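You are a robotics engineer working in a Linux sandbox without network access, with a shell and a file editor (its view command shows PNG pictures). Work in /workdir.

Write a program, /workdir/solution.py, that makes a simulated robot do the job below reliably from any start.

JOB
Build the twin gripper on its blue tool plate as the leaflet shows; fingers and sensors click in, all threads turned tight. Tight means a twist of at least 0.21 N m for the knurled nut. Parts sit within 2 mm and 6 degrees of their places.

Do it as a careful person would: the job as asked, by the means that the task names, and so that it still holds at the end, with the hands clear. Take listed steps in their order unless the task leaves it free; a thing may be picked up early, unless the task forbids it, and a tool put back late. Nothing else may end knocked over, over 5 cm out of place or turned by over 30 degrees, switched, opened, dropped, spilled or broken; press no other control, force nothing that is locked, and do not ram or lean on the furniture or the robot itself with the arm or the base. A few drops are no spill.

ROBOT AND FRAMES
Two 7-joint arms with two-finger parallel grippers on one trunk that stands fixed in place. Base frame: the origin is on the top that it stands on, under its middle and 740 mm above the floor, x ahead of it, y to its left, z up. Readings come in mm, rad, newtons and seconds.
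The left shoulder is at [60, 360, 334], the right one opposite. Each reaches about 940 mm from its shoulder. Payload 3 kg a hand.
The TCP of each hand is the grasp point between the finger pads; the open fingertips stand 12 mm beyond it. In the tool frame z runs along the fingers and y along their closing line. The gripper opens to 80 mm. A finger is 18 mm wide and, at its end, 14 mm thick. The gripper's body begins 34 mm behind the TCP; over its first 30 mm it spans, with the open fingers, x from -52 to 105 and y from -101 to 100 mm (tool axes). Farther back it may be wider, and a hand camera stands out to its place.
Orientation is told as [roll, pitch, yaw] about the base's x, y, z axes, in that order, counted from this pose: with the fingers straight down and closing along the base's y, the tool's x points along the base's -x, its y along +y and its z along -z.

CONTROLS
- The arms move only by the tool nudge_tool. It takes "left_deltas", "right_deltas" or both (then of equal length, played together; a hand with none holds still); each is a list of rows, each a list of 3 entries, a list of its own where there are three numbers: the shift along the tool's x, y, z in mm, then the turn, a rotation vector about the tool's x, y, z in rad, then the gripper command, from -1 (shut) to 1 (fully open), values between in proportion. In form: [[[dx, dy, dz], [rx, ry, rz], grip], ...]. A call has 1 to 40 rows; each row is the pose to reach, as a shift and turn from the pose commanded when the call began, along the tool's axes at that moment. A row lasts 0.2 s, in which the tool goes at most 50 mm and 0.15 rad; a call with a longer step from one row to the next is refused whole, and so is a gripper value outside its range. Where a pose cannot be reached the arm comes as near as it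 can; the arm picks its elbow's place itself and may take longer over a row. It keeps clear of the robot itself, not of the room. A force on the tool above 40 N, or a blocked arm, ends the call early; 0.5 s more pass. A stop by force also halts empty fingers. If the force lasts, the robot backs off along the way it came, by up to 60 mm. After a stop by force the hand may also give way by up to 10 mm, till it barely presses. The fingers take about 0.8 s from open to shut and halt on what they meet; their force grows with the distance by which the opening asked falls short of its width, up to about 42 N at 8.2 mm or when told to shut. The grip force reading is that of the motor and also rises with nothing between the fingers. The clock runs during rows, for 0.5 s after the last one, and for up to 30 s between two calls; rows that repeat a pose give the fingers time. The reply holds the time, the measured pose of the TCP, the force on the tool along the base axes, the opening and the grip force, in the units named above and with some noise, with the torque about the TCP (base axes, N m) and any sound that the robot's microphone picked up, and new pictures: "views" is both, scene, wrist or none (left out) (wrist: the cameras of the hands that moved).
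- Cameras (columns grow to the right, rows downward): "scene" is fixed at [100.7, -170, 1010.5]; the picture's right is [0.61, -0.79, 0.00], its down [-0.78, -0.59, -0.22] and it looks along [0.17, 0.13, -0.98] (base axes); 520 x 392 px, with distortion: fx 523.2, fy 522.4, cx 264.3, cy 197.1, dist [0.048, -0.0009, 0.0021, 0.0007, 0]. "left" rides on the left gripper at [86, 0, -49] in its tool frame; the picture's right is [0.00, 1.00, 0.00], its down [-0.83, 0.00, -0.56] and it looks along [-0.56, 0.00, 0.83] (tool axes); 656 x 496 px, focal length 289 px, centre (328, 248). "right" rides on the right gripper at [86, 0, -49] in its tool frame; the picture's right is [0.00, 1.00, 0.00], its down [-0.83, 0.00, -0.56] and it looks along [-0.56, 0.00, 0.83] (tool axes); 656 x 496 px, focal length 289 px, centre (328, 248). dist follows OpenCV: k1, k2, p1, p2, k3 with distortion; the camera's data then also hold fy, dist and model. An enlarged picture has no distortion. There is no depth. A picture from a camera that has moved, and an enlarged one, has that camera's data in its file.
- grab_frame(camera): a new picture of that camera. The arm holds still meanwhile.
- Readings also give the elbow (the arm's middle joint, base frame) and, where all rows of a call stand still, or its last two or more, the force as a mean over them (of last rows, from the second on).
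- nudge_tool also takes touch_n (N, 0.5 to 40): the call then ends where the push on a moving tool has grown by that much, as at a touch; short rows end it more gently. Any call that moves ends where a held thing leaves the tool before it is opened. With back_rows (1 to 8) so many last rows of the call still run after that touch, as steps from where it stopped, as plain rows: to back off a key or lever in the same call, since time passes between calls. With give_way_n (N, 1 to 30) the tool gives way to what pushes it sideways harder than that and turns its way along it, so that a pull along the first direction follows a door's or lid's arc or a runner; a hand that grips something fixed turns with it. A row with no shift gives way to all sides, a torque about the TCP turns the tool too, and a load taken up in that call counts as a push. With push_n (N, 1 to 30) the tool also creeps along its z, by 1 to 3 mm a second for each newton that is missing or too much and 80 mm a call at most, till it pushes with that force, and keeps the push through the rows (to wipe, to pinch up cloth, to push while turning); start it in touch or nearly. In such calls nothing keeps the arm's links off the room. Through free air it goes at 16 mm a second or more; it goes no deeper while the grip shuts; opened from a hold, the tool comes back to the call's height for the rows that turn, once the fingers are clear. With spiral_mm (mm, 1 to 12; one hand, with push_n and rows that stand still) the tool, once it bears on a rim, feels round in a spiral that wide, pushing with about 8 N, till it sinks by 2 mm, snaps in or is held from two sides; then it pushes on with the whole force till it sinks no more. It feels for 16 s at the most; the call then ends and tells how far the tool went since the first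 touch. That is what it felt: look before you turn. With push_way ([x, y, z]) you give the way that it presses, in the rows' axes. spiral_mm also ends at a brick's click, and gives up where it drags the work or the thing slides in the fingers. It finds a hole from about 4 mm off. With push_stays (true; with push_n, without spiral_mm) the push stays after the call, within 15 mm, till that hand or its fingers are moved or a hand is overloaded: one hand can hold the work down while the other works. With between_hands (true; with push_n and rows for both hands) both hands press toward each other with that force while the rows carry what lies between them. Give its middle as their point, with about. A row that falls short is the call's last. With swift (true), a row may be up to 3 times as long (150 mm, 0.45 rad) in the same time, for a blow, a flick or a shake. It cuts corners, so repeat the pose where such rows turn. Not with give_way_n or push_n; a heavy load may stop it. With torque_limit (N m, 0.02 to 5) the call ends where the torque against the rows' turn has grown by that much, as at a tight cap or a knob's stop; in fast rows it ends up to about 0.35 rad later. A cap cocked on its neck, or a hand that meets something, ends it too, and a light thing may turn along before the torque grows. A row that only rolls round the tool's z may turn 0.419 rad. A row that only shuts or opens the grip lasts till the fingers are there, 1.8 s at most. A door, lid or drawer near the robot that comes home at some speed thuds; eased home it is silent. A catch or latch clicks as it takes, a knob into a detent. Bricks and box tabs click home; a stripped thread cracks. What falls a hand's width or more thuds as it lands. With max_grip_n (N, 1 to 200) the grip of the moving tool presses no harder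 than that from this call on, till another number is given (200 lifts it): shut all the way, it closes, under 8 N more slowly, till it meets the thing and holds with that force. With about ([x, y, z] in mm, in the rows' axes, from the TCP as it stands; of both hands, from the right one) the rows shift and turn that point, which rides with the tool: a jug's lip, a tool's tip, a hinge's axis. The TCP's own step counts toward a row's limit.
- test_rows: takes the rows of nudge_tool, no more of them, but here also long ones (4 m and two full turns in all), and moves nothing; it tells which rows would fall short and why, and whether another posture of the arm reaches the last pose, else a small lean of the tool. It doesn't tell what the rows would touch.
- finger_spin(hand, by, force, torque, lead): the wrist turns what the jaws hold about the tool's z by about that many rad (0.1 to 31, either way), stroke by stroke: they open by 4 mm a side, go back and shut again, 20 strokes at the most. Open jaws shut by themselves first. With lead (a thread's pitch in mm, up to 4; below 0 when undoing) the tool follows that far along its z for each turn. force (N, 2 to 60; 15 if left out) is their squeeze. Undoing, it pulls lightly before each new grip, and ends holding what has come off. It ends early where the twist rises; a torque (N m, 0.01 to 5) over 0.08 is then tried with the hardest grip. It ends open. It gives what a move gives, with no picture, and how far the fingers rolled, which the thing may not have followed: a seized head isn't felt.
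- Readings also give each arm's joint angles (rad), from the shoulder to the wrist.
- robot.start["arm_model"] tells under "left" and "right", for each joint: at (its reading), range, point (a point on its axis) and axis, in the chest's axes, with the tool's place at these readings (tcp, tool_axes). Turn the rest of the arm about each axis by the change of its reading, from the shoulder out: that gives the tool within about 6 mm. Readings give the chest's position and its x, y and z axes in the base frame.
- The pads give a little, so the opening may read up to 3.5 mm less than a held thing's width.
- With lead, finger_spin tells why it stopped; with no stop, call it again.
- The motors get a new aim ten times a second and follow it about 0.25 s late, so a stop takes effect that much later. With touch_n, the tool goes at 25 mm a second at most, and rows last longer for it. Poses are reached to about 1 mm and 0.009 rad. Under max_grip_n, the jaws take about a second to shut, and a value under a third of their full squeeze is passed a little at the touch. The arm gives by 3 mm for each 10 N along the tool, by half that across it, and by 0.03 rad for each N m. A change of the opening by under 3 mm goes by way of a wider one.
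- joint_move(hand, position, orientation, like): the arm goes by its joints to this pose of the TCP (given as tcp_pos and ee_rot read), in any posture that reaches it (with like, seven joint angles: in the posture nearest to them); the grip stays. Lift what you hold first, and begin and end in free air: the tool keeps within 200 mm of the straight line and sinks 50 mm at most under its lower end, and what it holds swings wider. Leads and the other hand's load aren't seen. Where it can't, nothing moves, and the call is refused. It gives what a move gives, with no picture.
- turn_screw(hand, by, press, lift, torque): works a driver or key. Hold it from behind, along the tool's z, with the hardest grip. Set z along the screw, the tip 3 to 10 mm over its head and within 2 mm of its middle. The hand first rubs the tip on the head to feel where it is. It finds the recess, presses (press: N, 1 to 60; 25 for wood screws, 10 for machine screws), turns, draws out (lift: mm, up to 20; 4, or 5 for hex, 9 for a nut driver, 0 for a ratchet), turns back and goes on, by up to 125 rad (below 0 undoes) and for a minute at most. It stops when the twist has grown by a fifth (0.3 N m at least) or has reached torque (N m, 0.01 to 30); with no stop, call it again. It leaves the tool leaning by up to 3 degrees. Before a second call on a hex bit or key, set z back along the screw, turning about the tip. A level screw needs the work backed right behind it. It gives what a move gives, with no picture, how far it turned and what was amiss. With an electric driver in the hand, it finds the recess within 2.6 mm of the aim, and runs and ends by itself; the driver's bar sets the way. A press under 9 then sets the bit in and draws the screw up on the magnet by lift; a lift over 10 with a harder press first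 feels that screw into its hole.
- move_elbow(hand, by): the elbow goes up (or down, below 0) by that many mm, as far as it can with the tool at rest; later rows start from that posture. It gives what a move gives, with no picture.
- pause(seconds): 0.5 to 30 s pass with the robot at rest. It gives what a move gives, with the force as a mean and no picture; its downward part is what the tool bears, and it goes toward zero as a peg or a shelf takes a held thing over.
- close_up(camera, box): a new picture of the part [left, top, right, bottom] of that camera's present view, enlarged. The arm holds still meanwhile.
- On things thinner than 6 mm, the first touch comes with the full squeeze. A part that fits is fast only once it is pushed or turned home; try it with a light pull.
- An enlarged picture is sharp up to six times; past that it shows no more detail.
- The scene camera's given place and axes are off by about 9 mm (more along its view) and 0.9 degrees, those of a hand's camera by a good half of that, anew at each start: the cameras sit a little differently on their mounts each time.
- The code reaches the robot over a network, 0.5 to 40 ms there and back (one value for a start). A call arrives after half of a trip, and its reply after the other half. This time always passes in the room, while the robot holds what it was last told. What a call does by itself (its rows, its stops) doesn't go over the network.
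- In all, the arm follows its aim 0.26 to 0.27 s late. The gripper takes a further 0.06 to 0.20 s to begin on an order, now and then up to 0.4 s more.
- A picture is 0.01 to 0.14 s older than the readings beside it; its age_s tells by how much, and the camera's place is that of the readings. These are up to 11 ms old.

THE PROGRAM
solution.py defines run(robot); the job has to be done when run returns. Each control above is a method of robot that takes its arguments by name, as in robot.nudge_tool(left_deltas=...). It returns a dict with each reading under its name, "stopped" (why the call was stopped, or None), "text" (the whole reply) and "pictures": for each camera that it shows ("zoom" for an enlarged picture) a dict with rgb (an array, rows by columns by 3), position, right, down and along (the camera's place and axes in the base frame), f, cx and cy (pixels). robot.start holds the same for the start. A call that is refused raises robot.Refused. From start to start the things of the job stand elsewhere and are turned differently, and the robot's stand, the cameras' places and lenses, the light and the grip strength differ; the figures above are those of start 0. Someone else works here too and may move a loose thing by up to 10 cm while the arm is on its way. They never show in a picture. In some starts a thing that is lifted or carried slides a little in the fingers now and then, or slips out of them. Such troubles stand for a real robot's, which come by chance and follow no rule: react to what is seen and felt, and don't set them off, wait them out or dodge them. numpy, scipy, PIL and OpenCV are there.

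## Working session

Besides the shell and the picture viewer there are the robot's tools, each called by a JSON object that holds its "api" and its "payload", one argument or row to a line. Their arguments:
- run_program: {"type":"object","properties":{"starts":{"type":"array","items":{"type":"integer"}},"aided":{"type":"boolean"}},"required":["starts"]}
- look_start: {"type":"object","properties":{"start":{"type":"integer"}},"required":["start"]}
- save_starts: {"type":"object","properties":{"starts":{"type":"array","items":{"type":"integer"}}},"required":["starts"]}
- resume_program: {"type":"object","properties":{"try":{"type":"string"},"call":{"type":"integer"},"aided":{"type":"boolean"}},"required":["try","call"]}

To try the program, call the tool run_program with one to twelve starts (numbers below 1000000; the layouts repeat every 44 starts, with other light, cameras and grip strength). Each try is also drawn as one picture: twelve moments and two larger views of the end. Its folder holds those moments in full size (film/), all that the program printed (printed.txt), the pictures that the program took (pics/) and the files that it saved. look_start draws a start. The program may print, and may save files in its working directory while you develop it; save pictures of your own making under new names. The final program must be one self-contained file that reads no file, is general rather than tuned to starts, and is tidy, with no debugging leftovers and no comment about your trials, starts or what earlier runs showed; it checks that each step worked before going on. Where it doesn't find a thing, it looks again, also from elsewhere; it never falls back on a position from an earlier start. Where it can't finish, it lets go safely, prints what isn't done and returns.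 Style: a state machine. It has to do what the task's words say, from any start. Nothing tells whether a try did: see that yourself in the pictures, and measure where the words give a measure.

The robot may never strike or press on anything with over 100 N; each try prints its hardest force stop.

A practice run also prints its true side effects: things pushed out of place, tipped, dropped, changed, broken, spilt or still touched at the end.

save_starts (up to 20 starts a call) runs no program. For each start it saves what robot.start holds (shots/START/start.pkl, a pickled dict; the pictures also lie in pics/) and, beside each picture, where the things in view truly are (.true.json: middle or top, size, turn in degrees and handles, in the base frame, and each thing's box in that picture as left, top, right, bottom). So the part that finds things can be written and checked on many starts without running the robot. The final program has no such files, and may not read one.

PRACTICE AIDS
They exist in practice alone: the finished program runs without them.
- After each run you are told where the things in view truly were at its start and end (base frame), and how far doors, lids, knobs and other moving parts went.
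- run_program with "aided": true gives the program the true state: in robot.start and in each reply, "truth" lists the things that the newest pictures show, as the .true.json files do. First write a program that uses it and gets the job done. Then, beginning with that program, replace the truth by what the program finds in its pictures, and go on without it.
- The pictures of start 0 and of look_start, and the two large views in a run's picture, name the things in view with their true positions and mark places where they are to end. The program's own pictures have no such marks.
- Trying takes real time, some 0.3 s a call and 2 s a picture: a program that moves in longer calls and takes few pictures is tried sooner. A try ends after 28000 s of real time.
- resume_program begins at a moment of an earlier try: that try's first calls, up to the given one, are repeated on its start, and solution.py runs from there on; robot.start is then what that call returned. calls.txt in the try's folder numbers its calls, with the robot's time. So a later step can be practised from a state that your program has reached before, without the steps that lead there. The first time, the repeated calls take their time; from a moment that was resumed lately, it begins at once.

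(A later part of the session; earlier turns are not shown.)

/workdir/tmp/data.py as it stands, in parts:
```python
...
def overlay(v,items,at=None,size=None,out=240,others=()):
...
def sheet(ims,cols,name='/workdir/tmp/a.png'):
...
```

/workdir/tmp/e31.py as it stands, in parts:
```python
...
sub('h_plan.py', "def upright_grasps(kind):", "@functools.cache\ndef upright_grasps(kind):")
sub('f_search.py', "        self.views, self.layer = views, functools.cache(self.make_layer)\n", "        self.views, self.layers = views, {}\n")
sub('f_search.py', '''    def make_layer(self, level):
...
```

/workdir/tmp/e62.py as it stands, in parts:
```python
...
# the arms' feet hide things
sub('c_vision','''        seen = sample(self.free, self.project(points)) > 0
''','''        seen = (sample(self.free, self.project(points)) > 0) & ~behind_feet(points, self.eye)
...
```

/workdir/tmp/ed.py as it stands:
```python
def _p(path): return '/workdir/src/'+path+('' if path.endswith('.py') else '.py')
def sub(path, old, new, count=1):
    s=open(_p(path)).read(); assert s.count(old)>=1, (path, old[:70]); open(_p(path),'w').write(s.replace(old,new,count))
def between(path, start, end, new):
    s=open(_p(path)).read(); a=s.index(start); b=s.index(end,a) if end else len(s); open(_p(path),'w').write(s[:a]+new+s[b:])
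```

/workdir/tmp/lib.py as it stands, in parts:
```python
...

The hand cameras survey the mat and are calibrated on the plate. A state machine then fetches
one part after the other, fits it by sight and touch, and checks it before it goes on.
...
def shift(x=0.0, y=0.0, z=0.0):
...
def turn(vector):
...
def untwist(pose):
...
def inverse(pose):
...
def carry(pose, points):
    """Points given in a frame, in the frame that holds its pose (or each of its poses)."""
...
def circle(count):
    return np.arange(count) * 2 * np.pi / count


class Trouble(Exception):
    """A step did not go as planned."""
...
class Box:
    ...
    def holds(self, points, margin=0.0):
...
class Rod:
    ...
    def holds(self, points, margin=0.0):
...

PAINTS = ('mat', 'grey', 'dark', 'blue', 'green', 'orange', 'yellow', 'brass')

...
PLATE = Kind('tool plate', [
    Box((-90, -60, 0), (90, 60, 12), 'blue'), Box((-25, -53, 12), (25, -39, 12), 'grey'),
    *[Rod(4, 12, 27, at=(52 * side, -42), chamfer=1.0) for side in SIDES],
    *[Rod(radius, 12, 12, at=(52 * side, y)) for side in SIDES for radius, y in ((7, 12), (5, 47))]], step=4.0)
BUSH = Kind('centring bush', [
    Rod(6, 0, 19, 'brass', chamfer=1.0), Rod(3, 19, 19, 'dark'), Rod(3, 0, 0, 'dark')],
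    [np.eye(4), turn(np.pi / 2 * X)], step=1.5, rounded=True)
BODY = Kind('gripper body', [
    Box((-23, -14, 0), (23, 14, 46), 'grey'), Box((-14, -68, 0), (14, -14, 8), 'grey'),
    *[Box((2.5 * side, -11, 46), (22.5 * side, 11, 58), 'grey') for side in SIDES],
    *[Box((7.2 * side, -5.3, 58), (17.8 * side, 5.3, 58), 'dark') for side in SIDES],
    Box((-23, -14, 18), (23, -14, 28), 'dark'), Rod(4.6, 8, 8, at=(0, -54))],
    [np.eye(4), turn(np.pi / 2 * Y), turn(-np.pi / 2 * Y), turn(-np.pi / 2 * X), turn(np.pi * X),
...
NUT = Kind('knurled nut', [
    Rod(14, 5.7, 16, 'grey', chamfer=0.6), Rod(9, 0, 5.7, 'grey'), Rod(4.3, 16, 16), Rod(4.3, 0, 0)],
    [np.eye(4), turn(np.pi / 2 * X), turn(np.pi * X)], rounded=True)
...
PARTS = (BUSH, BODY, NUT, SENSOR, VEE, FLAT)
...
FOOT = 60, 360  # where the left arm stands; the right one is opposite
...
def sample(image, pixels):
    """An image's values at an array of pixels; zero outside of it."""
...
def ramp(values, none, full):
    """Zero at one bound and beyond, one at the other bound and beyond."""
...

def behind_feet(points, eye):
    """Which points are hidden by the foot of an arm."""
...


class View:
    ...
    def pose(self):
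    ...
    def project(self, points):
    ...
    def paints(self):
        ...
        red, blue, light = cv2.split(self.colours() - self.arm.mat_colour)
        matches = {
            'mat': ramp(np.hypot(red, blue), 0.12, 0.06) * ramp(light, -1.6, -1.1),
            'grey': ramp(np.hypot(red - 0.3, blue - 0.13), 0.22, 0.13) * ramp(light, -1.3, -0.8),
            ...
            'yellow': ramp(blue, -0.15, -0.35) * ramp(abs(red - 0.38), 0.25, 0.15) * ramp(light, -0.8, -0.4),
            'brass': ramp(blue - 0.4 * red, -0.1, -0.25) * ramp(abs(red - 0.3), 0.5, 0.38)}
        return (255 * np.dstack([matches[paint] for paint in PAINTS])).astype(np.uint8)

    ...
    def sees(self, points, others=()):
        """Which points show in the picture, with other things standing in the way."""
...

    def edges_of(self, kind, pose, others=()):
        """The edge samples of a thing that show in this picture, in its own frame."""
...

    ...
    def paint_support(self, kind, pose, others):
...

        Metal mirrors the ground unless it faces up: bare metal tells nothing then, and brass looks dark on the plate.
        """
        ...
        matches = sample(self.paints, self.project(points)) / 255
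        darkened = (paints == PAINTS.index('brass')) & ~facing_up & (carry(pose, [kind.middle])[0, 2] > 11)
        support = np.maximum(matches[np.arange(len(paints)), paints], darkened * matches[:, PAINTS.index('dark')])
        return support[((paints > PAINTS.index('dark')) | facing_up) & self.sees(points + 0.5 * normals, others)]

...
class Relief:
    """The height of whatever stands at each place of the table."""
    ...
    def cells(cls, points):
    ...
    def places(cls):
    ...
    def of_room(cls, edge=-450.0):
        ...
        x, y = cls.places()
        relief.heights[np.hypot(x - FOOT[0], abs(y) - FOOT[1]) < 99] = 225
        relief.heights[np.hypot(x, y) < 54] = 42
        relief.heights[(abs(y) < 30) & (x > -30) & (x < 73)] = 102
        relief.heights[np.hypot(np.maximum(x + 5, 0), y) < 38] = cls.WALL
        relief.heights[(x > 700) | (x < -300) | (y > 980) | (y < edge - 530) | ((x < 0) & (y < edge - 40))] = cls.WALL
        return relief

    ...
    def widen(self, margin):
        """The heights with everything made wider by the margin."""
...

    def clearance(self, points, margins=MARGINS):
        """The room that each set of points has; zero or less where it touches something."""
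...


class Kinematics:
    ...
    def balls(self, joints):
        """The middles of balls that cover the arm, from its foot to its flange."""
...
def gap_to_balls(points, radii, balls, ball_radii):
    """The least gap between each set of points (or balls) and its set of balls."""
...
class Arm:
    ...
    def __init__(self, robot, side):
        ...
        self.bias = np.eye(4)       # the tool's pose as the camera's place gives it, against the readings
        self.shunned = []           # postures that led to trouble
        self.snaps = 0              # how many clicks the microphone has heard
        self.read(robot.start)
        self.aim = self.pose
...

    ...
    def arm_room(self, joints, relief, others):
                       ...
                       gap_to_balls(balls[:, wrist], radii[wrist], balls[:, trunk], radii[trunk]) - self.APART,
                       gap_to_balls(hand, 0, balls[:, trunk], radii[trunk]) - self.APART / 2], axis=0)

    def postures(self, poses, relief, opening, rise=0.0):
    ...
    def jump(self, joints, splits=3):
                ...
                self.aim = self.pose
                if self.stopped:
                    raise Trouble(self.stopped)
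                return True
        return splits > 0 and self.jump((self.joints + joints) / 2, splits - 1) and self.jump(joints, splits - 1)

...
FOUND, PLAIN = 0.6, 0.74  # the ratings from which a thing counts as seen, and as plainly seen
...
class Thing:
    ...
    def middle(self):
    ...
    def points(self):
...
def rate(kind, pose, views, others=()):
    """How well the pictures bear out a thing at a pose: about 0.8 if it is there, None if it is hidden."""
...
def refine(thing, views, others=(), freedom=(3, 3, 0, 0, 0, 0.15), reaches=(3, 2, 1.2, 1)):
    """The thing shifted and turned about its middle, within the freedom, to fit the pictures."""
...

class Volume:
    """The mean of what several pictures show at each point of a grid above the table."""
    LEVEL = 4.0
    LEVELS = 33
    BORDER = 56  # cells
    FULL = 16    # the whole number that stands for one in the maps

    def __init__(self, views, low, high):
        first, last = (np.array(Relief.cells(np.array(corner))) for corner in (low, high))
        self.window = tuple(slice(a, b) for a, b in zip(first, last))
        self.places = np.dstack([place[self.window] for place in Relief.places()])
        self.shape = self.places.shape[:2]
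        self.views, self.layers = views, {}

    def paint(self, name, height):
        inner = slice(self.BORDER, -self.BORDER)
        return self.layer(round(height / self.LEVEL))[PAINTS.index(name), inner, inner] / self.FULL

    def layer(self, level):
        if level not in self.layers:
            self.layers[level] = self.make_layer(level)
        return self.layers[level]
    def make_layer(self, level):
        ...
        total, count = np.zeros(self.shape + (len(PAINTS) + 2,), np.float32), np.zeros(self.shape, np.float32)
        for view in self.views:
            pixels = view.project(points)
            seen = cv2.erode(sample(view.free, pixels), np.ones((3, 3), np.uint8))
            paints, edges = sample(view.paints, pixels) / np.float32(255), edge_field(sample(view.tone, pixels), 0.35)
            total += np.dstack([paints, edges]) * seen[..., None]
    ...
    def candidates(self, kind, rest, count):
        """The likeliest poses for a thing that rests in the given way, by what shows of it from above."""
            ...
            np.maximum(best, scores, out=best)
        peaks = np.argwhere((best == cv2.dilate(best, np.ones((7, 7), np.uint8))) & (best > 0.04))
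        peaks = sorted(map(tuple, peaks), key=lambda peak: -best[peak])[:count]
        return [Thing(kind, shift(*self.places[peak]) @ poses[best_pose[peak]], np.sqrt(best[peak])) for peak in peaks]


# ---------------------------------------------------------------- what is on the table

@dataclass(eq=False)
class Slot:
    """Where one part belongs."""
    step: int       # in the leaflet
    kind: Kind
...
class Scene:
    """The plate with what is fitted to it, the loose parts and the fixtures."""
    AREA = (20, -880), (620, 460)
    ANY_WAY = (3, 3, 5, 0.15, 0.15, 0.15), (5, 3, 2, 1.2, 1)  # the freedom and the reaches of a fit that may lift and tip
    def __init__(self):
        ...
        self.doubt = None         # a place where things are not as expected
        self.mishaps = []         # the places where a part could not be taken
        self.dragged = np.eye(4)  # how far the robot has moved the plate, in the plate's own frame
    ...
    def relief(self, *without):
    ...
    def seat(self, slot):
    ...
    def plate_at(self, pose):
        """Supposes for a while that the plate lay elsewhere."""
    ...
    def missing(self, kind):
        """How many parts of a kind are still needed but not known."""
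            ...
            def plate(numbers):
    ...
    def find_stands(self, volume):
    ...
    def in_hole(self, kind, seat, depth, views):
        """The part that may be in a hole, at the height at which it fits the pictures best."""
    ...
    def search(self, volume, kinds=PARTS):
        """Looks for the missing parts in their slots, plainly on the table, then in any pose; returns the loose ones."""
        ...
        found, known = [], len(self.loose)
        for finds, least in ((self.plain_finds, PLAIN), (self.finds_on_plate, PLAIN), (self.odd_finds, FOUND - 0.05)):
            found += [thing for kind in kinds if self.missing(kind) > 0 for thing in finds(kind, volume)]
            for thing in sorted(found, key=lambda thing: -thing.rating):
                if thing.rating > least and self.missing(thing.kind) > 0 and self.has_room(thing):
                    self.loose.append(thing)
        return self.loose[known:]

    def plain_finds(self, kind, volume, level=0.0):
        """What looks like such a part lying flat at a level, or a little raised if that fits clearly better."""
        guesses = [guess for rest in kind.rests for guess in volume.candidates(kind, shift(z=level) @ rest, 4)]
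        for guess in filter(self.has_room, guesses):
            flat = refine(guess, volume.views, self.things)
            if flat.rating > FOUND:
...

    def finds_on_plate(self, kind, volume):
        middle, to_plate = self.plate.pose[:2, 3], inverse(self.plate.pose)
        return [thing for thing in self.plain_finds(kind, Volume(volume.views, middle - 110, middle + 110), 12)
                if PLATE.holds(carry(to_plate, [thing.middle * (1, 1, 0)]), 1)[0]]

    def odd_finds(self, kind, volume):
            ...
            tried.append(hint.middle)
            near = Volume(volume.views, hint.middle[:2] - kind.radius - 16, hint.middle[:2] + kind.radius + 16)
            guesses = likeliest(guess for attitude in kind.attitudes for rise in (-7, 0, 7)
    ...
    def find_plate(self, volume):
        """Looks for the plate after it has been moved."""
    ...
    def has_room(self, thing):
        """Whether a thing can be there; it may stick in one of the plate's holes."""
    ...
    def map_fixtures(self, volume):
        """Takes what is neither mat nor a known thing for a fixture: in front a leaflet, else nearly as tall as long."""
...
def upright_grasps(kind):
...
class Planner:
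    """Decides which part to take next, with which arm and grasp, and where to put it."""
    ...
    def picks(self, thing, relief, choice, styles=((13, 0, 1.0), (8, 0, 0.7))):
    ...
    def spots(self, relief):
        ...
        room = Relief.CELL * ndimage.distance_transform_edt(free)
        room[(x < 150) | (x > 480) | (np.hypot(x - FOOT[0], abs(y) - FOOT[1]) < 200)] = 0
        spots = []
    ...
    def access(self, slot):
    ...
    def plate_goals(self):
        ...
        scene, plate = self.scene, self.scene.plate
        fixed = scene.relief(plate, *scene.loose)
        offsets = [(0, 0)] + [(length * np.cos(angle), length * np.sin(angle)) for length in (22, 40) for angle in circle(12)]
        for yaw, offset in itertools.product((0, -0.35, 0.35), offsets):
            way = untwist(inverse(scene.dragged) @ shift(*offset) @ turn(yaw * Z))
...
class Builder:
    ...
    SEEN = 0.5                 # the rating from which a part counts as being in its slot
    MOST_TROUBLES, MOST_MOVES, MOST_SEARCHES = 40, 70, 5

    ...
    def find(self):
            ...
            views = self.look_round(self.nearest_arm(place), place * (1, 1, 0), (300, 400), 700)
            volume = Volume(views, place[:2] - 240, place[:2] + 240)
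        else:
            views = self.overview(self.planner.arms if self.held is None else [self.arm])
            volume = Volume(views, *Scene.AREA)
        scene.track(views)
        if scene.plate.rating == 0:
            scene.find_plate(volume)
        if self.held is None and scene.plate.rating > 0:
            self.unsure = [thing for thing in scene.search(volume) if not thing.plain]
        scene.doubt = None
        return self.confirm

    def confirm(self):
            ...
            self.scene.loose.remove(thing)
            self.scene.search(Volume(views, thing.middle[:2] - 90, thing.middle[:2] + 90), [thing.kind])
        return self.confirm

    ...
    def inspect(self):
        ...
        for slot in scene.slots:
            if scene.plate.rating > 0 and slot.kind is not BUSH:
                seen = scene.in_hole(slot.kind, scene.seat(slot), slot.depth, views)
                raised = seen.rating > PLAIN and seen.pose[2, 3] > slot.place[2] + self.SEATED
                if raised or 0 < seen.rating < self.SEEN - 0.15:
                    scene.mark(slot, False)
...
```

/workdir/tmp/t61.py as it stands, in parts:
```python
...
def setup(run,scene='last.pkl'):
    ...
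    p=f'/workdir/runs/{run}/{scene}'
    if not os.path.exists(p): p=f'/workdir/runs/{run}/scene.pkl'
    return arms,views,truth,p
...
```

```bash
cd /workdir/tmp; cat > t72.py <<'E'
from data import *
from sim import make
arms,S=make('/workdir/runs/031_start189/last.pkl'); P=Planner(S,arms)
print({str(s)[4:]:round(P.access(s),2) for s in S.slots if not s.filled})
H=[(slot,pick) for slot in S.slots if slot.filled and slot.kind is BODY for pick in P.picks(Thing(BODY,S.seat(slot)),S.relief(),upright_grasps(BODY))]
print('handles',[(p.arm.side,round(p.merit,2),p.grasp.width) for s,p in H])
for goal,track,way in P.plate_goals():
    with S.plate_at(goal): a=[round(float(P.access(s)),2) for s in S.slots if not s.filled]
    print((goal-S.plate.pose)[:2,3].round(),round(untwist(inverse(S.plate.pose)@goal)[5],2),len(way),a,round(P.drag(H,goal)[0],2))
E
python t72.py | cut -c1-200| head -40; python sim.py 13 13 | cut -c1-500; cat show.py | head -20
```

```text
{'gripper body on the right': 0.0, 'knurled nut on the left': np.float64(0.29), 'knurled nut on the right': 0.0, 'sleeve sensor on the left': np.float64(0.63), 'sleeve sensor on the right': 0.0, 'vee 
handles [('left', np.float64(0.44), 28), ('left', np.float64(0.39), 46), ('left', np.float64(0.39), 46), ('left', np.float64(0.33), 28), ('left', np.float64(0.31), 28), ('left', np.float64(0.28), 46),
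Still running in the background as job /tmp/bash_jobs.1000/70b41bcf02a7 (pid 5998).
```

```bash
cat /tmp/bash_jobs.1000/70b41bcf02a7/stdout | cut -c1-300; ps aux | grep python | head; kill -- -$(cat /tmp/bash_jobs.1000/70b41bcf02a7/pid)
```

```text
{'gripper body on the right': 0.0, 'knurled nut on the left': np.float64(0.29), 'knurled nut on the right': 0.0, 'sleeve sensor on the left': np.float64(0.63), 'sleeve sensor on the right': 0.0, 'vee 
handles [('left', np.float64(0.44), 28), ('left', np.float64(0.39), 46), ('left', np.float64(0.39), 46), ('left', np.float64(0.33), 28), ('left', np.float64(0.31), 28), ('left', np.float64(0.28), 46),
agent     6028  0.0  0.0   4320  2640 ?        S    17:10   0:00 grep python
```

```bash
cd /workdir/tmp; cat > t72.py <<'E'
from data import *
from sim import make
for n in ('/workdir/runs/031_start189/last.pkl','13'):
  arms,S=make(n); P=Planner(S,arms); plate=S.plate
  fixed=S.relief(plate,*S.loose); pts=carry(plate.pose,PLATE.points[::3])
  print(carry(plate.pose,PLATE.solids[0].corners[::2])[:,:2].round().tolist(),fixed.clearance(pts,(4,)),S.open_mat[Relief.cells(pts)].mean())
  bad=pts[fixed.widen(4)[Relief.cells(pts)]>pts[:,2]]; print(len(bad),bad[:1],bad[-1:])
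  print(len(list(P.plate_goals())))
E
timeout 100 python t72.py
```

```text
[[184.0, -86.0], [246.0, -188.0], [30.0, -179.0], [92.0, -281.0]] -225.0 1.0
141 [[  79.12 -260.44    3.43]] [[  93.34 -280.33   12.  ]]
0
[[182.0, -83.0], [245.0, -185.0], [29.0, -177.0], [91.0, -279.0]] -225.0 1.0
126 [[  79.69 -260.24    0.  ]] [[  93.07 -278.42   12.  ]]
0
```

```bash
cd /workdir/tmp; python - <<'E'
from ed import *
sub('d_space',"""        relief.heights[np.hypot(x - FOOT[0], abs(y) - FOOT[1]) < 99] = 225
""","""        relief.heights[from_feet(x, y) < 99] = 225
""")
sub('d_space',"""        relief.heights[(x > 700) | (x < -300) | (y > 980) | (y < edge - 530) | ((x < 0) & (y < edge - 40))] = cls.WALL
""","""        relief.heights[(x > 700) | (x < -300) | (y > 980) | (y < edge - 530)] = cls.WALL
        relief.heights[x < np.where(y < edge - 40, np.minimum(edge - 40 - y, 50), -np.inf)] = cls.WALL
""")
sub('c_vision','''def behind_feet(''','''def from_feet(x, y):
    """How far places are from the nearer arm's foot."""
    return np.hypot(x - FOOT[0], abs(y) - FOOT[1])


def behind_feet(''')
sub('h_plan',"(np.hypot(x - FOOT[0], abs(y) - FOOT[1]) < 200)","(from_feet(x, y) < 200)")
sub('h_plan',"""        fixed = scene.relief(plate, *scene.loose)
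""","""        fixed = scene.relief(plate, *scene.loose)
        fixed.heights[abs(from_feet(*Relief.places()) - 90) < 11] = Relief.NOTHING  # only hands keep so far from a foot
""")
sub('e_arm',"""        self.shunned = []           # postures that led to trouble
""","""        self.shunned = []           # postures that led to trouble
        self.blocked = []           # postures in which the arm met something
""")
sub('e_arm',"""                       gap_to_balls(hand, 0, balls[:, trunk], radii[trunk]) - self.APART / 2], axis=0)
""","""                       gap_to_balls(hand, 0, balls[:, trunk], radii[trunk]) - self.APART / 2,
                       *[150 * (abs(joints - posture)[:, :4].max(1) - 0.2) for posture in self.blocked]], axis=0)
""")
sub('e_arm',"""                if self.stopped:
                    raise Trouble(self.stopped)
""","""                if self.stopped:
                    self.blocked += [self.joints] * ('blocked' in self.stopped)
                    raise Trouble(self.stopped)
""")
E
cat > t73.py <<'E'
from data import *
from sim import make
arms,S=make('/workdir/runs/031_start186/last.pkl'); P=Planner(S,arms)
t=S.loose[0]; print(len(S.loose),inverse(S.plate.pose)@t.pose,carry(inverse(S.plate.pose),[t.middle]),[(str(s)[4:],s.filled) for s in S.slots[6:]])
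E
python t73.py; timeout 200 python t72.py
```

```text
1 [[  0.08   0.94   0.32   3.26]
 [  0.23  -0.33   0.91 -27.02]
 [  0.97   0.    -0.24  24.86]
 [  0.     0.     0.     1.  ]] [[11.86 -2.8  18.43]] [('sleeve sensor on the left', True), ('sleeve sensor on the right', True), ('vee finger on the left', True), ('vee finger on the right', False), ('flat finger on the left', True), ('flat finger on the right', True)]
[[184.0, -86.0], [246.0, -188.0], [30.0, -179.0], [92.0, -281.0]] -225.0 1.0
141 [[  79.12 -260.44    3.43]] [[  93.34 -280.33   12.  ]]
34
[[182.0, -83.0], [245.0, -185.0], [29.0, -177.0], [91.0, -279.0]] -225.0 1.0
126 [[  79.69 -260.24    0.  ]] [[  93.07 -278.42   12.  ]]
37
```

```bash
cd /workdir/tmp; python - <<'E'
from ed import *
# --- occlusion-aware volume
sub('c_vision','''    def edges_of(self''','''    def skyline(self, points):
        """Per pixel the height of the highest one among the points that show there."""
        heights = np.full(self.rgb.shape[:2], -np.inf, np.float32)
        pixels = self.project(points).round().astype(int)[:, ::-1]
        inside = ((pixels >= 0) & (pixels < heights.shape)).all(1)
        np.maximum.at(heights, tuple(pixels[inside].T), points[inside, 2])
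        return cv2.morphologyEx(heights, cv2.MORPH_CLOSE, np.ones((2 * int(self.focal / 200 + 1) + 1,) * 2, np.uint8))

    def edges_of(self''')
sub('c_vision',"np.full(self.rgb.shape[:2], -np.inf, np.float32)","np.zeros(self.rgb.shape[:2], np.float32)")
sub('c_vision',"""            'brass': ramp(blue - 0.4 * red, -0.1, -0.25) * ramp(abs(red - 0.3), 0.5, 0.38)}
""","""            'brass': np.maximum(ramp(blue - 0.4 * red, -0.1, -0.25) * ramp(abs(red - 0.3), 0.5, 0.38), glare)}
""")
sub('c_vision',"""        matches = {
""","""        glare = 0.7 * ramp(self.rgb[..., :2].min(2).astype(np.float32), 240, 252)
        matches = {
""")
between('f_search','class Volume:','    def paint(','''class Volume:
    """The mean of what several pictures show at each point of a grid above the table, but for what a relief hides."""
    LEVEL = 4.0
    LEVELS = 33
    BORDER = 56  # cells
    FULL = 16    # the whole number that stands for one in the maps

    def __init__(self, views, low, high, relief=None):
        first, last = (np.array(Relief.cells(np.array(corner))) for corner in (low, high))
        self.window = tuple(slice(a, b) for a, b in zip(first, last))
        self.places = np.dstack([place[self.window] for place in Relief.places()])
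        self.shape = self.places.shape[:2]
        self.views, self.relief, self.layers = views, relief or Relief(), {}
        tops = np.dstack([*Relief.places(), self.relief.heights])
        tops = tops[(tops[..., 2] > 0) & (tops[..., 2] < 230)]
        self.skylines = [view.skyline(tops) for view in views]

    def round(self, point, reach):
        return Volume(self.views, point[:2] - reach, point[:2] + reach, self.relief)

''')
sub('f_search',"""        for view in self.views:
            pixels = view.project(points)
            seen = cv2.erode(sample(view.free, pixels), np.ones((3, 3), np.uint8))
""","""        for view, skyline in zip(self.views, self.skylines):
            pixels = view.project(points)
            seen = cv2.erode(sample(view.free, pixels), np.ones((3, 3), np.uint8))
            seen *= np.maximum(sample(skyline, pixels), self.relief.heights[self.window]) < level * self.LEVEL + 3
""")
sub('f_search',"def round(self, point, reach)","def near(self, point, reach)")
sub('g_scene',"""        guesses = [guess for rest in kind.rests for guess in volume.candidates(kind, shift(z=level) @ rest, 4)]
        for guess in filter(self.has_room, guesses):
""","""        guesses = (filter(self.has_room, volume.candidates(kind, shift(z=level) @ rest, 12)) for rest in kind.rests)
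        for guess in [guess for some in guesses for guess in itertools.islice(some, 4)]:
""")
sub('g_scene',"""        middle, to_plate = self.plate.pose[:2, 3], inverse(self.plate.pose)
        return [thing for thing in self.plain_finds(kind, Volume(volume.views, middle - 110, middle + 110), 12)
                if PLATE.holds(carry(to_plate, [thing.middle * (1, 1, 0)]), 1)[0]]
""","""        return list(filter(self.on_plate, self.plain_finds(kind, volume.near(self.plate.middle, 110), 12)))

    def on_plate(self, thing, margin=1.0):
        return PLATE.holds(carry(inverse(self.plate.pose), [thing.middle * (1, 1, 0)]), margin)[0]
""")
sub('g_scene',"Volume(volume.views, hint.middle[:2] - kind.radius - 16, hint.middle[:2] + kind.radius + 16)","volume.near(hint.middle, kind.radius + 16)")
sub('g_scene',"AREA = (20, -880), (620, 460)","AREA = (20, -880), (660, 460)")
sub('i_build',"""            volume = Volume(views, place[:2] - 240, place[:2] + 240)
        else:
            views = self.overview(self.planner.arms if self.held is None else [self.arm])
            volume = Volume(views, *Scene.AREA)
        scene.track(views)
        if scene.plate.rating == 0:
            scene.find_plate(volume)
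        if self.held is None and scene.plate.rating > 0:
            self.unsure = [thing for thing in scene.search(volume) if not thing.plain]
""","""        else:
            views = self.overview(self.planner.arms if self.held is None else [self.arm])
        area = Scene.AREA if place is None else (place[:2] - 240, place[:2] + 240)
        scene.track(views)
        if scene.plate.rating == 0:
            scene.find_plate(Volume(views, *area))
        if self.held is None and scene.plate.rating > 0:
            self.unsure = [thing for thing in scene.search(Volume(views, *area, scene.relief())) if not thing.plain]
""")
sub('i_build',"""            self.scene.search(Volume(views, thing.middle[:2] - 90, thing.middle[:2] + 90), [thing.kind])
""","""            self.scene.search(Volume(views, thing.middle[:2] - 90, thing.middle[:2] + 90, self.scene.relief()), [thing.kind])
""")
E
cat > t74.py <<'E'
from t61 import *
import warnings; warnings.simplefilter('ignore')
for run in sys.argv[1:]:
  arms,views,truth,p=setup(run)
  for g in groups(views)[-11:]:
    if g[0].tag not in('find',): continue
    _,S=make(p); t0=time.time(); vol=Volume(g,*Scene.AREA,S.relief())
    print(run,g[0].n,len(g),[k.name for k in PARTS if S.missing(k)>0],'found',[(t.middle.round().tolist(),round(t.rating,2),round(float(t.pose[2,2]),1)) for t in S.search(vol)],round(time.time()-t0),flush=True)
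E
(timeout 280 python t74.py 031_start184 031_start191 > o1.txt 2>&1 &) ; timeout 280 python t74.py 031_start193 028_start129 2>&1; sleep 5; cat o1.txt
```

```text
031_start193 53 13 ['centring bush'] found [([441.0, 204.0, 10.0], 0.59, -1.0)] 8
031_start193 89 9 ['centring bush'] found [([441.0, 204.0, 11.0], 0.59, -1.0)] 7
031_start193 114 5 ['centring bush'] found [([409.0, -385.0, 6.0], 0.8, 0.0)] 2
031_start193 133 13 ['centring bush'] found [] 9
031_start193 168 5 ['centring bush'] found [([408.0, -376.0, 5.0], 0.75, 0.0)] 2
028_start129 93 16 ['centring bush'] found [([207.0, -98.0, 22.0], 0.75, 1.0)] 6
028_start129 137 9 ['centring bush'] found [([207.0, -98.0, 22.0], 0.73, 1.0)] 9
028_start129 162 9 ['centring bush'] found [([207.0, -97.0, 22.0], 0.74, 1.0)] 3
028_start129 187 9 ['centring bush'] found [([207.0, -98.0, 22.0], 0.79, 1.0)] 3
028_start129 211 5 ['centring bush'] found [([208.0, -98.0, 22.0], 0.75, 1.0)] 3
031_start184 233 3 ['knurled nut'] found [([152.0, -272.0, 32.0], 0.69, -0.3)] 4
031_start184 247 9 ['knurled nut'] found [([499.0, -41.0, 31.0], 0.6, 0.3)] 10
031_start184 281 9 ['knurled nut'] found [([537.0, 415.0, 39.0], 0.63, 0.5)] 11
031_start184 312 13 ['knurled nut'] found [] 16
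031_start184 348 5 ['knurled nut'] found [([489.0, 55.0, 40.0], 0.76, 0.2)] 4
031_start184 368 9 ['knurled nut'] found [] 9
```

```bash
cd /workdir/tmp; cat o1.txt | tail -6; cat > t63.py <<'E'
from t61 import *
arms,views,truth,p=setup('031_start184')
ims=[]
for g in groups(views)[-12:]:
    if g[0].n not in(233,247,281): continue
    _,S=make(p); vol=Volume(g,*Scene.AREA,S.relief())
    C=vol.candidates(NUT,NUT.rests[1],60)
    print('  cand',[(i,x.middle[:2].tolist(),round(float(x.rating),2)) for i,x in enumerate(C) if np.linalg.norm(x.middle-(266,273,14))<14],[(x.middle[:2].tolist(),round(float(x.rating),2),bool(S.has_room(x))) for x in C[:8]])
    t=max((refine(Thing(NUT,shift(266,273)@turn(a*Z)@NUT.rests[1]),g,S.things) for a in circle(12)),key=lambda t:t.rating)
    if len(ims)<12: 
        vs=[v for v in g if v.sees([t.middle])[0]][:3]; ims+=[overlay(v,[(NUT,t.pose)],t.middle,60) for v in vs]+[overlay(v,[],t.middle,60) for v in vs]
sheet(ims[:12],6)
E
python t63.py
```

```text
031_start184 281 9 ['knurled nut'] found [([537.0, 415.0, 39.0], 0.63, 0.5)] 11
031_start184 312 13 ['knurled nut'] found [] 16
031_start184 348 5 ['knurled nut'] found [([489.0, 55.0, 40.0], 0.76, 0.2)] 4
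031_start184 368 9 ['knurled nut'] found [] 9
031_start191 59 3 ['centring bush'] found [([220.0, -166.0, 10.0], 0.87, 1.0)] 1
031_start191 95 16 ['centring bush'] found [] 8
  cand [] [([94.0, -484.0], 0.43, False), ([88.0, -468.0], 0.43, False), ([458.0, -434.0], 0.42, True), ([458.0, -422.0], 0.42, True), ([98.0, -462.0], 0.42, False), ([58.0, -682.0], 0.42, False), ([60.0, -676.0], 0.42, False), ([528.0, 444.0], 0.42, False)]
  cand [] [([292.0, -344.0], 0.49, False), ([318.0, -278.0], 0.49, False), ([272.0, -278.0], 0.49, False), ([272.0, -210.0], 0.49, False), ([522.0, -470.0], 0.48, False), ([316.0, -210.0], 0.48, False), ([338.0, -342.0], 0.47, False), ([498.0, -42.0], 0.47, True)]
  cand [] [([318.0, -278.0], 0.53, False), ([318.0, -210.0], 0.52, False), ([272.0, -210.0], 0.5, False), ([272.0, -278.0], 0.5, False), ([338.0, -342.0], 0.5, False), ([292.0, -326.0], 0.49, False), ([338.0, -324.0], 0.49, False), ([292.0, -344.0], 0.48, False)]
```

View /workdir/tmp/a.png

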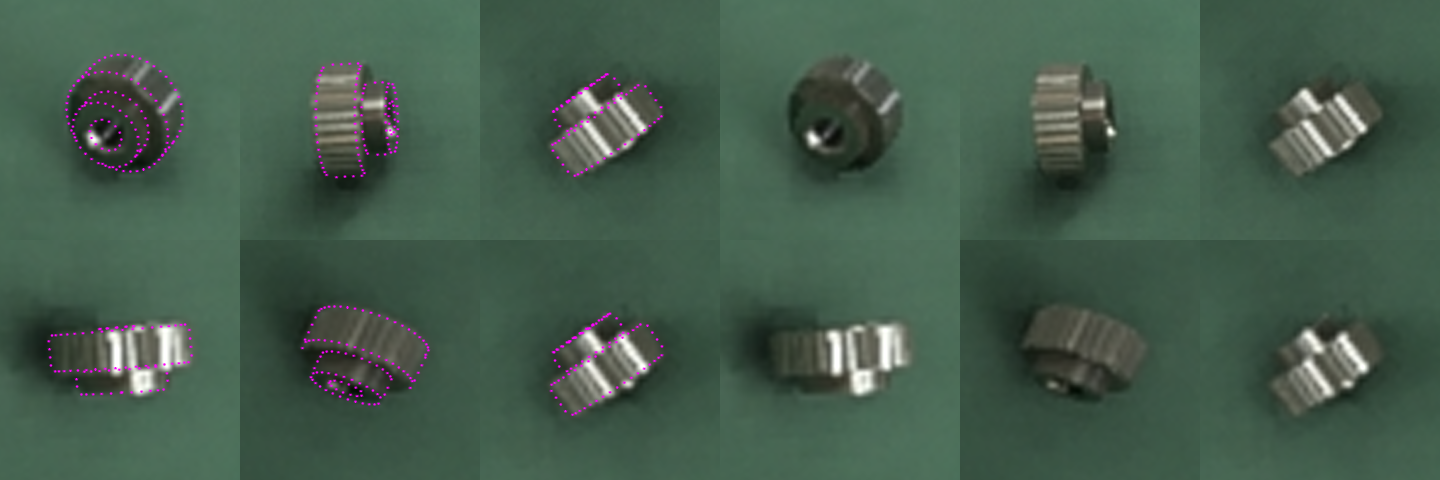

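```bash
cd /workdir/tmp; cat > t75.py <<'E'
from t61 import *
import warnings; warnings.simplefilter('ignore')
out=[]
for run,n in (('031_start184',233),('031_start184',247),('031_start193',89),('031_start191',-1),('028_start129',137)):
    arms,views,truth,p=setup(run); G=[g for g in groups(views) if g[0].tag=='find']
    g=G[-2] if n<0 else [g for g in G if g[0].n==n][0]
    _,S=make(p); vol=Volume(g,*Scene.AREA,S.relief())
    z=np.where(vol.relief.heights[vol.window]>0,vol.relief.heights[vol.window],0)+6
    pts=np.dstack([vol.places,z]); tot=0;cnt=0
    for v,sk in zip(vol.views,vol.skylines):
        px=v.project(pts); seen=sample(v.free,px)*(sample(sk,px)<z-2)
        pa=sample(v.paints,px)/255.; tot=tot+seen*(1-np.maximum(pa[...,0],pa[...,3])); cnt=cnt+seen
    m=tot/(cnt+0.5)*(z<20)*S.open_mat[vol.window]
    im=cv2.cvtColor((m*255).astype(np.uint8),cv2.COLOR_GRAY2BGR); im[z>=20]=(90,0,0)
    out.append(im[::-1,::-1][:,:470])
sheet(out,3)
E
python t75.py
```

```text
(no output)
```

View /workdir/tmp/a.png

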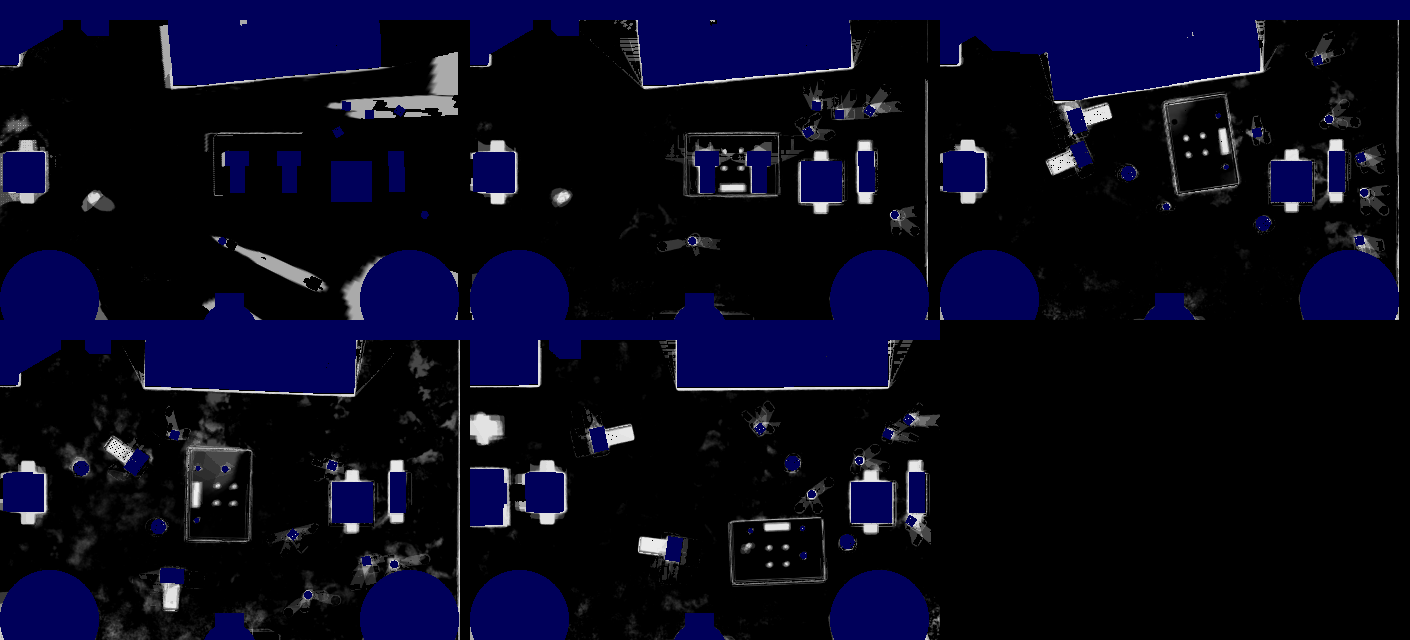

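```bash
cd /workdir/tmp; python - <<'E'
from ed import *
sub('b_shapes',"PAINTS = ('mat', 'grey',","PAINTS = ('mat', 'not mat', 'grey',")
sub('c_vision',"""        return (255 * np.dstack([matches[paint]""","""        matches['not mat'] = 1 - matches['mat']
        return (255 * np.dstack([matches[paint]""")
sub('d_space','''    def clearance(self''','''    def surface(self):
        """Points on the tops and the sides of what stands on the table."""
        tops = np.dstack([*self.places(), self.heights])
        low = (self.heights > 0) & (self.heights < 230)
        rims = tops[low & (cv2.erode(self.heights, np.ones((3, 3), np.uint8)) < self.heights - 5)]
        return np.vstack([tops[low]] + [rims[rims[:, 2] > drop] - drop * Z for drop in range(3, 100, 3)])

    def clearance(self''')
sub('f_search',"""        tops = np.dstack([*Relief.places(), self.relief.heights])
        tops = tops[(tops[..., 2] > 0) & (tops[..., 2] < 230)]
        self.skylines = [view.skyline(tops) for view in views]
""","""        surface = self.relief.surface()
        self.skylines = [view.skyline(surface) for view in views]
""")
sub('f_search',"""        peaks = np.argwhere((best == cv2.dilate(best, np.ones((7, 7), np.uint8))) & (best > 0.04))
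        peaks = sorted(map(tuple, peaks), key=lambda peak: -best[peak])[:count]
        return [Thing(kind, shift(*self.places[peak]) @ poses[best_pose[peak]], np.sqrt(best[peak])) for peak in peaks]
""","""        return [Thing(kind, shift(*self.places[peak]) @ poses[best_pose[peak]], np.sqrt(best[peak]))
                for peak in peaks(best, 0.04, 7)[:count]]

    def blobs(self, open_mat):
        \"\"\"The places on the free mat where the pictures show something, the plainest first.\"\"\"
        free = (cv2.erode(open_mat.astype(np.uint8), np.ones((7, 7), np.uint8)) > 0) & (self.relief.widen(4) < 0)
        something = cv2.GaussianBlur(self.paint('not mat', 4) * free[self.window], (0, 0), 2.5)
        return [self.places[peak] for peak in peaks(something, 0.25, 21)]
""")
sub('f_search','''class Volume:''','''def peaks(scores, least, span):
    """The cells that have the highest score within a span, the highest first."""
    cells = np.argwhere((scores == cv2.dilate(scores, np.ones((span, span), np.uint8))) & (scores > least))
    return sorted(map(tuple, cells), key=lambda cell: -scores[cell])


class Volume:''')
sub('g_scene',"""        for finds, least in ((self.plain_finds, PLAIN), (self.finds_on_plate, PLAIN), (self.odd_finds, FOUND - 0.05)):
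            found += [thing for kind in kinds if self.missing(kind) > 0 for thing in finds(kind, volume)]
            for thing in sorted(found, key=lambda thing: -thing.rating):
                if thing.rating > least and self.missing(thing.kind) > 0 and self.has_room(thing):
                    self.loose.append(thing)
        return self.loose[known:]
""","""        for finds, least in ((self.plain_finds, PLAIN), (self.finds_at_blobs, PLAIN), (self.finds_on_plate, PLAIN),
                             (self.odd_finds, FOUND - 0.05)):
            found += [thing for kind in kinds if self.missing(kind) > 0 for thing in finds(kind, volume)]
            for thing in sorted(found, key=self.trust, reverse=True):
                if self.trust(thing) > least and self.missing(thing.kind) > 0 and self.has_room(thing):
                    self.loose.append(thing)
        return self.loose[known:]

    def trust(self, thing):
        \"\"\"A thing's rating, less where a close look has shown such a thing not to be.\"\"\"
        return thing.rating - 0.1 * sum(other.kind is thing.kind and np.linalg.norm(other.middle - thing.middle) < 25
                                        for other in self.refuted)
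""")
sub('g_scene','''    def finds_on_plate(''','''    def finds_at_blobs(self, kind, volume):
        for place in volume.blobs(self.open_mat)[:4] if self.open_mat is not None else ():
            yield from self.plain_finds(kind, volume.near(place, kind.radius + 10), count=2)

    def finds_on_plate(''')
sub('g_scene',"def plain_finds(self, kind, volume, level=0.0):","def plain_finds(self, kind, volume, level=0.0, count=4):")
sub('g_scene',"itertools.islice(some, 4)","itertools.islice(some, count)")
sub('g_scene',"""        self.mishaps = []  ""","""        self.refuted = []         # things that seemed to be there, but were not at a close look
        self.mishaps = []  """)
sub('i_build',"""            self.scene.search(Volume(views, thing.middle[:2] - 90, thing.middle[:2] + 90, self.scene.relief()), [thing.kind])
""","""            volume = Volume(views, thing.middle[:2] - 90, thing.middle[:2] + 90, self.scene.relief())
            if not self.scene.search(volume, [thing.kind]):
                self.scene.refuted.append(thing)
""")
sub('i_build',"MOST_TROUBLES, MOST_MOVES, MOST_SEARCHES = 40, 70, 5","MOST_TROUBLES, MOST_MOVES, MOST_SEARCHES = 40, 70, 8")
sub('i_build',"""            if scene.plate.rating > 0 and slot.kind is not BUSH:
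                seen = scene.in_hole(slot.kind, scene.seat(slot), slot.depth, views)
                raised = seen.rating > PLAIN and seen.pose[2, 3] > slot.place[2] + self.SEATED
""","""            if scene.plate.rating > 0 and slot.kind not in (BUSH, BODY):  # these are held by the nuts
                seen = scene.in_hole(slot.kind, scene.seat(slot), slot.depth, views)
                at_home = rate(slot.kind, scene.seat(slot), views, scene.things) or 0.0
                raised = seen.rating > max(PLAIN, at_home + 0.03) and seen.pose[2, 3] > slot.place[2] + self.SEATED
""")
E
(timeout 280 python t74.py 031_start184 031_start191 > o1.txt 2>&1 &) ; timeout 280 python t74.py 031_start193 028_start129 2>&1; sleep 25; cat o1.txt
```

```text
031_start193 53 13 ['centring bush'] found [([441.0, 204.0, 11.0], 0.57, -1.0)] 14
031_start193 89 9 ['centring bush'] found [([441.0, 204.0, 11.0], 0.59, -1.0)] 10
031_start193 114 5 ['centring bush'] found [([409.0, -385.0, 6.0], 0.8, 0.0)] 2
031_start193 133 13 ['centring bush'] found [] 15
031_start193 168 5 ['centring bush'] found [([408.0, -376.0, 5.0], 0.75, 0.0)] 2
028_start129 93 16 ['centring bush'] found [([207.0, -98.0, 22.0], 0.75, 1.0)] 12
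028_start129 137 9 ['centring bush'] found [([207.0, -98.0, 22.0], 0.73, 1.0)] 12
028_start129 162 9 ['centring bush'] found [([207.0, -97.0, 22.0], 0.74, 1.0)] 7
028_start129 187 9 ['centring bush'] found [([207.0, -98.0, 22.0], 0.79, 1.0)] 7
028_start129 211 5 ['centring bush'] found [([208.0, -98.0, 22.0], 0.75, 1.0)] 4
031_start184 233 3 ['knurled nut'] found [([266.0, 273.0, 14.0], 0.71, 0.0)] 8
031_start184 247 9 ['knurled nut'] found [([266.0, 273.0, 14.0], 0.72, 0.0)] 17
031_start184 281 9 ['knurled nut'] found [([537.0, 415.0, 39.0], 0.63, 0.5)] 18
031_start184 312 13 ['knurled nut'] found [([266.0, 273.0, 14.0], 0.69, 0.0)] 24
031_start184 348 5 ['knurled nut'] found [([489.0, 55.0, 40.0], 0.76, 0.2)] 8
031_start184 368 9 ['knurled nut'] found [] 16
031_start191 59 3 ['centring bush'] found [([220.0, -166.0, 10.0], 0.87, 1.0)] 1
031_start191 95 16 ['centring bush'] found [] 11
```

```bash
cd /workdir/tmp; cat > t63.py <<'E'
from t61 import *
import warnings; warnings.simplefilter('ignore')
arms,views,truth,p=setup('031_start184')
for g in groups(views)[-12:]:
    if g[0].tag!='find': continue
    _,S=make(p); vol=Volume(g,*Scene.AREA,S.relief())
    t=max((refine(Thing(NUT,shift(266,273)@turn(a*Z)@NUT.rests[1]),g,S.things) for a in circle(12)),key=lambda t:t.rating)
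    B=vol.blobs(S.open_mat); print(g[0].n,[b.tolist() for b in B[:5]],'true yaw',np.degrees(np.arctan2(*t.pose[1::-1,2])).round())
    near=vol.near(np.array([266,273.]),26)
    print('    ',[(c.middle[:2].round().tolist(),np.degrees(np.arctan2(*c.pose[1::-1,2])).round(),round(float(c.rating),2),round(refine(c,g,S.things).rating,2)) for c in near.candidates(NUT,NUT.rests[1],3)])
E
python t63.py | sed 's/np.float64//g'
```

```text
233 [[262.0, 272.0], [498.0, -436.0], [408.0, 424.0], [370.0, 404.0], [64.0, -248.0]] true yaw -145.0
     [([266.0, 272.0], (-135.0), 0.29, 0.71)]
247 [[370.0, 406.0], [258.0, 404.0], [264.0, 274.0]] true yaw -145.0
     [([264.0, 274.0], (-135.0), 0.34, 0.72)]
281 [[264.0, 276.0], [258.0, 406.0], [370.0, 402.0]] true yaw -145.0
     [([262.0, 268.0], (22.0), 0.3, 0.52), ([270.0, 266.0], (-158.0), 0.29, 0.45), ([264.0, 276.0], (-113.0), 0.28, 0.42)]
312 [[370.0, 406.0], [260.0, 404.0], [264.0, 274.0], [542.0, -312.0]] true yaw -145.0
     [([262.0, 268.0], (45.0), 0.32, 0.52), ([264.0, 276.0], (-135.0), 0.3, 0.69)]
348 [[370.0, 406.0], [266.0, 274.0], [258.0, 404.0]] true yaw -145.0
     [([262.0, 268.0], (22.0), 0.32, 0.53), ([264.0, 278.0], (-113.0), 0.31, 0.47)]
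368 [[370.0, 404.0], [260.0, 406.0], [264.0, 276.0], [546.0, -312.0]] true yaw -144.0
     [([262.0, 270.0], (45.0), 0.33, 0.51)]
```

```bash
cd /workdir/tmp; python - <<'E'
from ed import *
sub('g_scene',"""        for place in volume.blobs(self.open_mat)[:4] if self.open_mat is not None else ():
            yield from self.plain_finds(kind, volume.near(place, kind.radius + 10), count=2)
""","""        \"\"\"The best ways to explain by such a part what else there is on the mat.\"\"\"
        for place in volume.blobs(self.open_mat)[:4] if self.open_mat is not None else ():
            yield from self.plain_finds(kind, volume.near(place, kind.radius + 10), count=2)
            for yaw in circle(12 if kind.rounded else 0):
                yield refine(Thing(kind, shift(*place) @ turn(yaw * Z) @ kind.rests[1]), volume.views, self.things,
                             (4, 4, 0, 0, 0, 0.25), (4, 3, 2, 1.2, 1))
""")
sub('a_head',"return np.arange(count) * 2 * np.pi / count","return np.linspace(0, 2 * np.pi, count, endpoint=False)")
sub('c_vision',"""        darkened = (paints == PAINTS.index('brass')) & ~facing_up & (carry(pose, [kind.middle])[0, 2] > 11)
""","""        darkened = ((paints == PAINTS.index('brass')) & ~facing_up) * (1.0 if carry(pose, [kind.middle])[0, 2] > 11 else 0.6)
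""")
sub('c_vision',"and brass looks dark on the plate.","and brass may look dark, above all on the plate.")
E
cat > t76.py <<'E'
# take_stock benchmark
from t61 import *
import warnings; warnings.simplefilter('ignore')
for run in sys.argv[1:]:
    arms,views,truth,p=setup(run,'scene.pkl'); _,S0=make(p)
    first=next(i for i,v in enumerate(views) if v.tag=='calibrate'); V=views[:first]
    S=Scene(); S.plate=Thing(PLATE,S0.plate.pose,0.8); t0=time.time(); vol=Volume(V,*Scene.AREA); S.find_stands(vol); S.search(vol); S.map_fixtures(vol)
    out=[]
    for t in S.loose:
        d=min([np.linalg.norm(t.middle[:2]-x['centre'][:2]) for x in truth if x['name']==t.kind.name])
        out.append(f"{t.kind.name.replace(' finger','').split()[-1][:3]}{t.rating*100:.0f}"+('' if d<4 else f'!{d:.0f}'))
    x,y=Relief.places()
    print(run,len(S.stands),len(S.loose),' '.join(out),'blobs',[b.tolist() for b in Volume(V,*Scene.AREA,S.relief()).blobs(S.open_mat)[:5]],round(time.time()-t0),flush=True)
E
(timeout 500 python t76.py 029_start143 029_start147 029_start149 029_start150 029_start155 029_start157 031_start176 > o1.txt 2>&1 &) ; timeout 500 python t74.py 031_start193 031_start184 2>&1; sleep 5; cat o1.txt
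```

```text
031_start193 53 13 ['centring bush'] found [([441.0, 204.0, 10.0], 0.61, 1.0)] 17
031_start193 89 9 ['centring bush'] found [([441.0, 204.0, 11.0], 0.59, -1.0)] 13
031_start193 114 5 ['centring bush'] found [([409.0, -385.0, 6.0], 0.8, 0.0)] 2
031_start193 133 13 ['centring bush'] found [([441.0, 204.0, 10.0], 0.55, -1.0)] 16
031_start193 168 5 ['centring bush'] found [([408.0, -376.0, 5.0], 0.75, 0.0)] 3
031_start184 233 3 ['knurled nut'] found [([266.0, 273.0, 14.0], 0.71, 0.0)] 9
031_start184 247 9 ['knurled nut'] found [([266.0, 273.0, 14.0], 0.72, 0.0)] 16
031_start184 281 9 ['knurled nut'] found [([266.0, 273.0, 14.0], 0.69, 0.0)] 16
031_start184 312 13 ['knurled nut'] found [([266.0, 273.0, 14.0], 0.71, 0.0)] 25
031_start184 348 5 ['knurled nut'] found [([489.0, 55.0, 40.0], 0.76, 0.2)] 11
031_start184 368 9 ['knurled nut'] found [([266.0, 274.0, 14.0], 0.71, 0.0)] 25
029_start143 2 12 nut89 nut88 sen85 sen83 vee82 bod82 bus81 vee80 bod80 fla79 fla77 bus75 blobs [[370.0, 408.0], [258.0, 404.0], [56.0, -44.0], [96.0, 162.0], [640.0, -300.0]] 22
029_start147 2 12 nut91 nut90 bod85 vee84 sen83 bod83 fla81 bus80 fla80 vee78 sen78 bus77 blobs [[260.0, 404.0], [370.0, 406.0], [628.0, -266.0], [576.0, -262.0], [58.0, -40.0]] 23
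029_start149 2 12 nut90 nut87 bod84 vee83 sen83 sen83 fla83 vee82 bod81 bus79 fla77 bus72 blobs [[370.0, 406.0], [260.0, 404.0], [444.0, 220.0], [646.0, -222.0], [96.0, 162.0]] 23
029_start150 2 12 nut92 nut89 sen87 vee86 sen86 bus85 bod85 bus84 bod84 fla83 vee82 fla81 blobs [[370.0, 404.0], [258.0, 404.0], [630.0, -272.0]] 22
029_start155 2 12 nut90 nut88 sen85 bod84 sen84 bus83 vee83 bod83 vee81 fla81 fla80 bus79 blobs [[260.0, 354.0], [370.0, 356.0], [180.0, -406.0], [460.0, -394.0], [302.0, -346.0]] 23
029_start157 2 12 nut90 nut88 bod84 vee83 sen82 sen82 bod82 vee81 bus80 bus79 fla79 fla76 blobs [[442.0, 432.0], [368.0, 306.0], [260.0, 304.0], [262.0, 382.0], [302.0, -398.0]] 27
```

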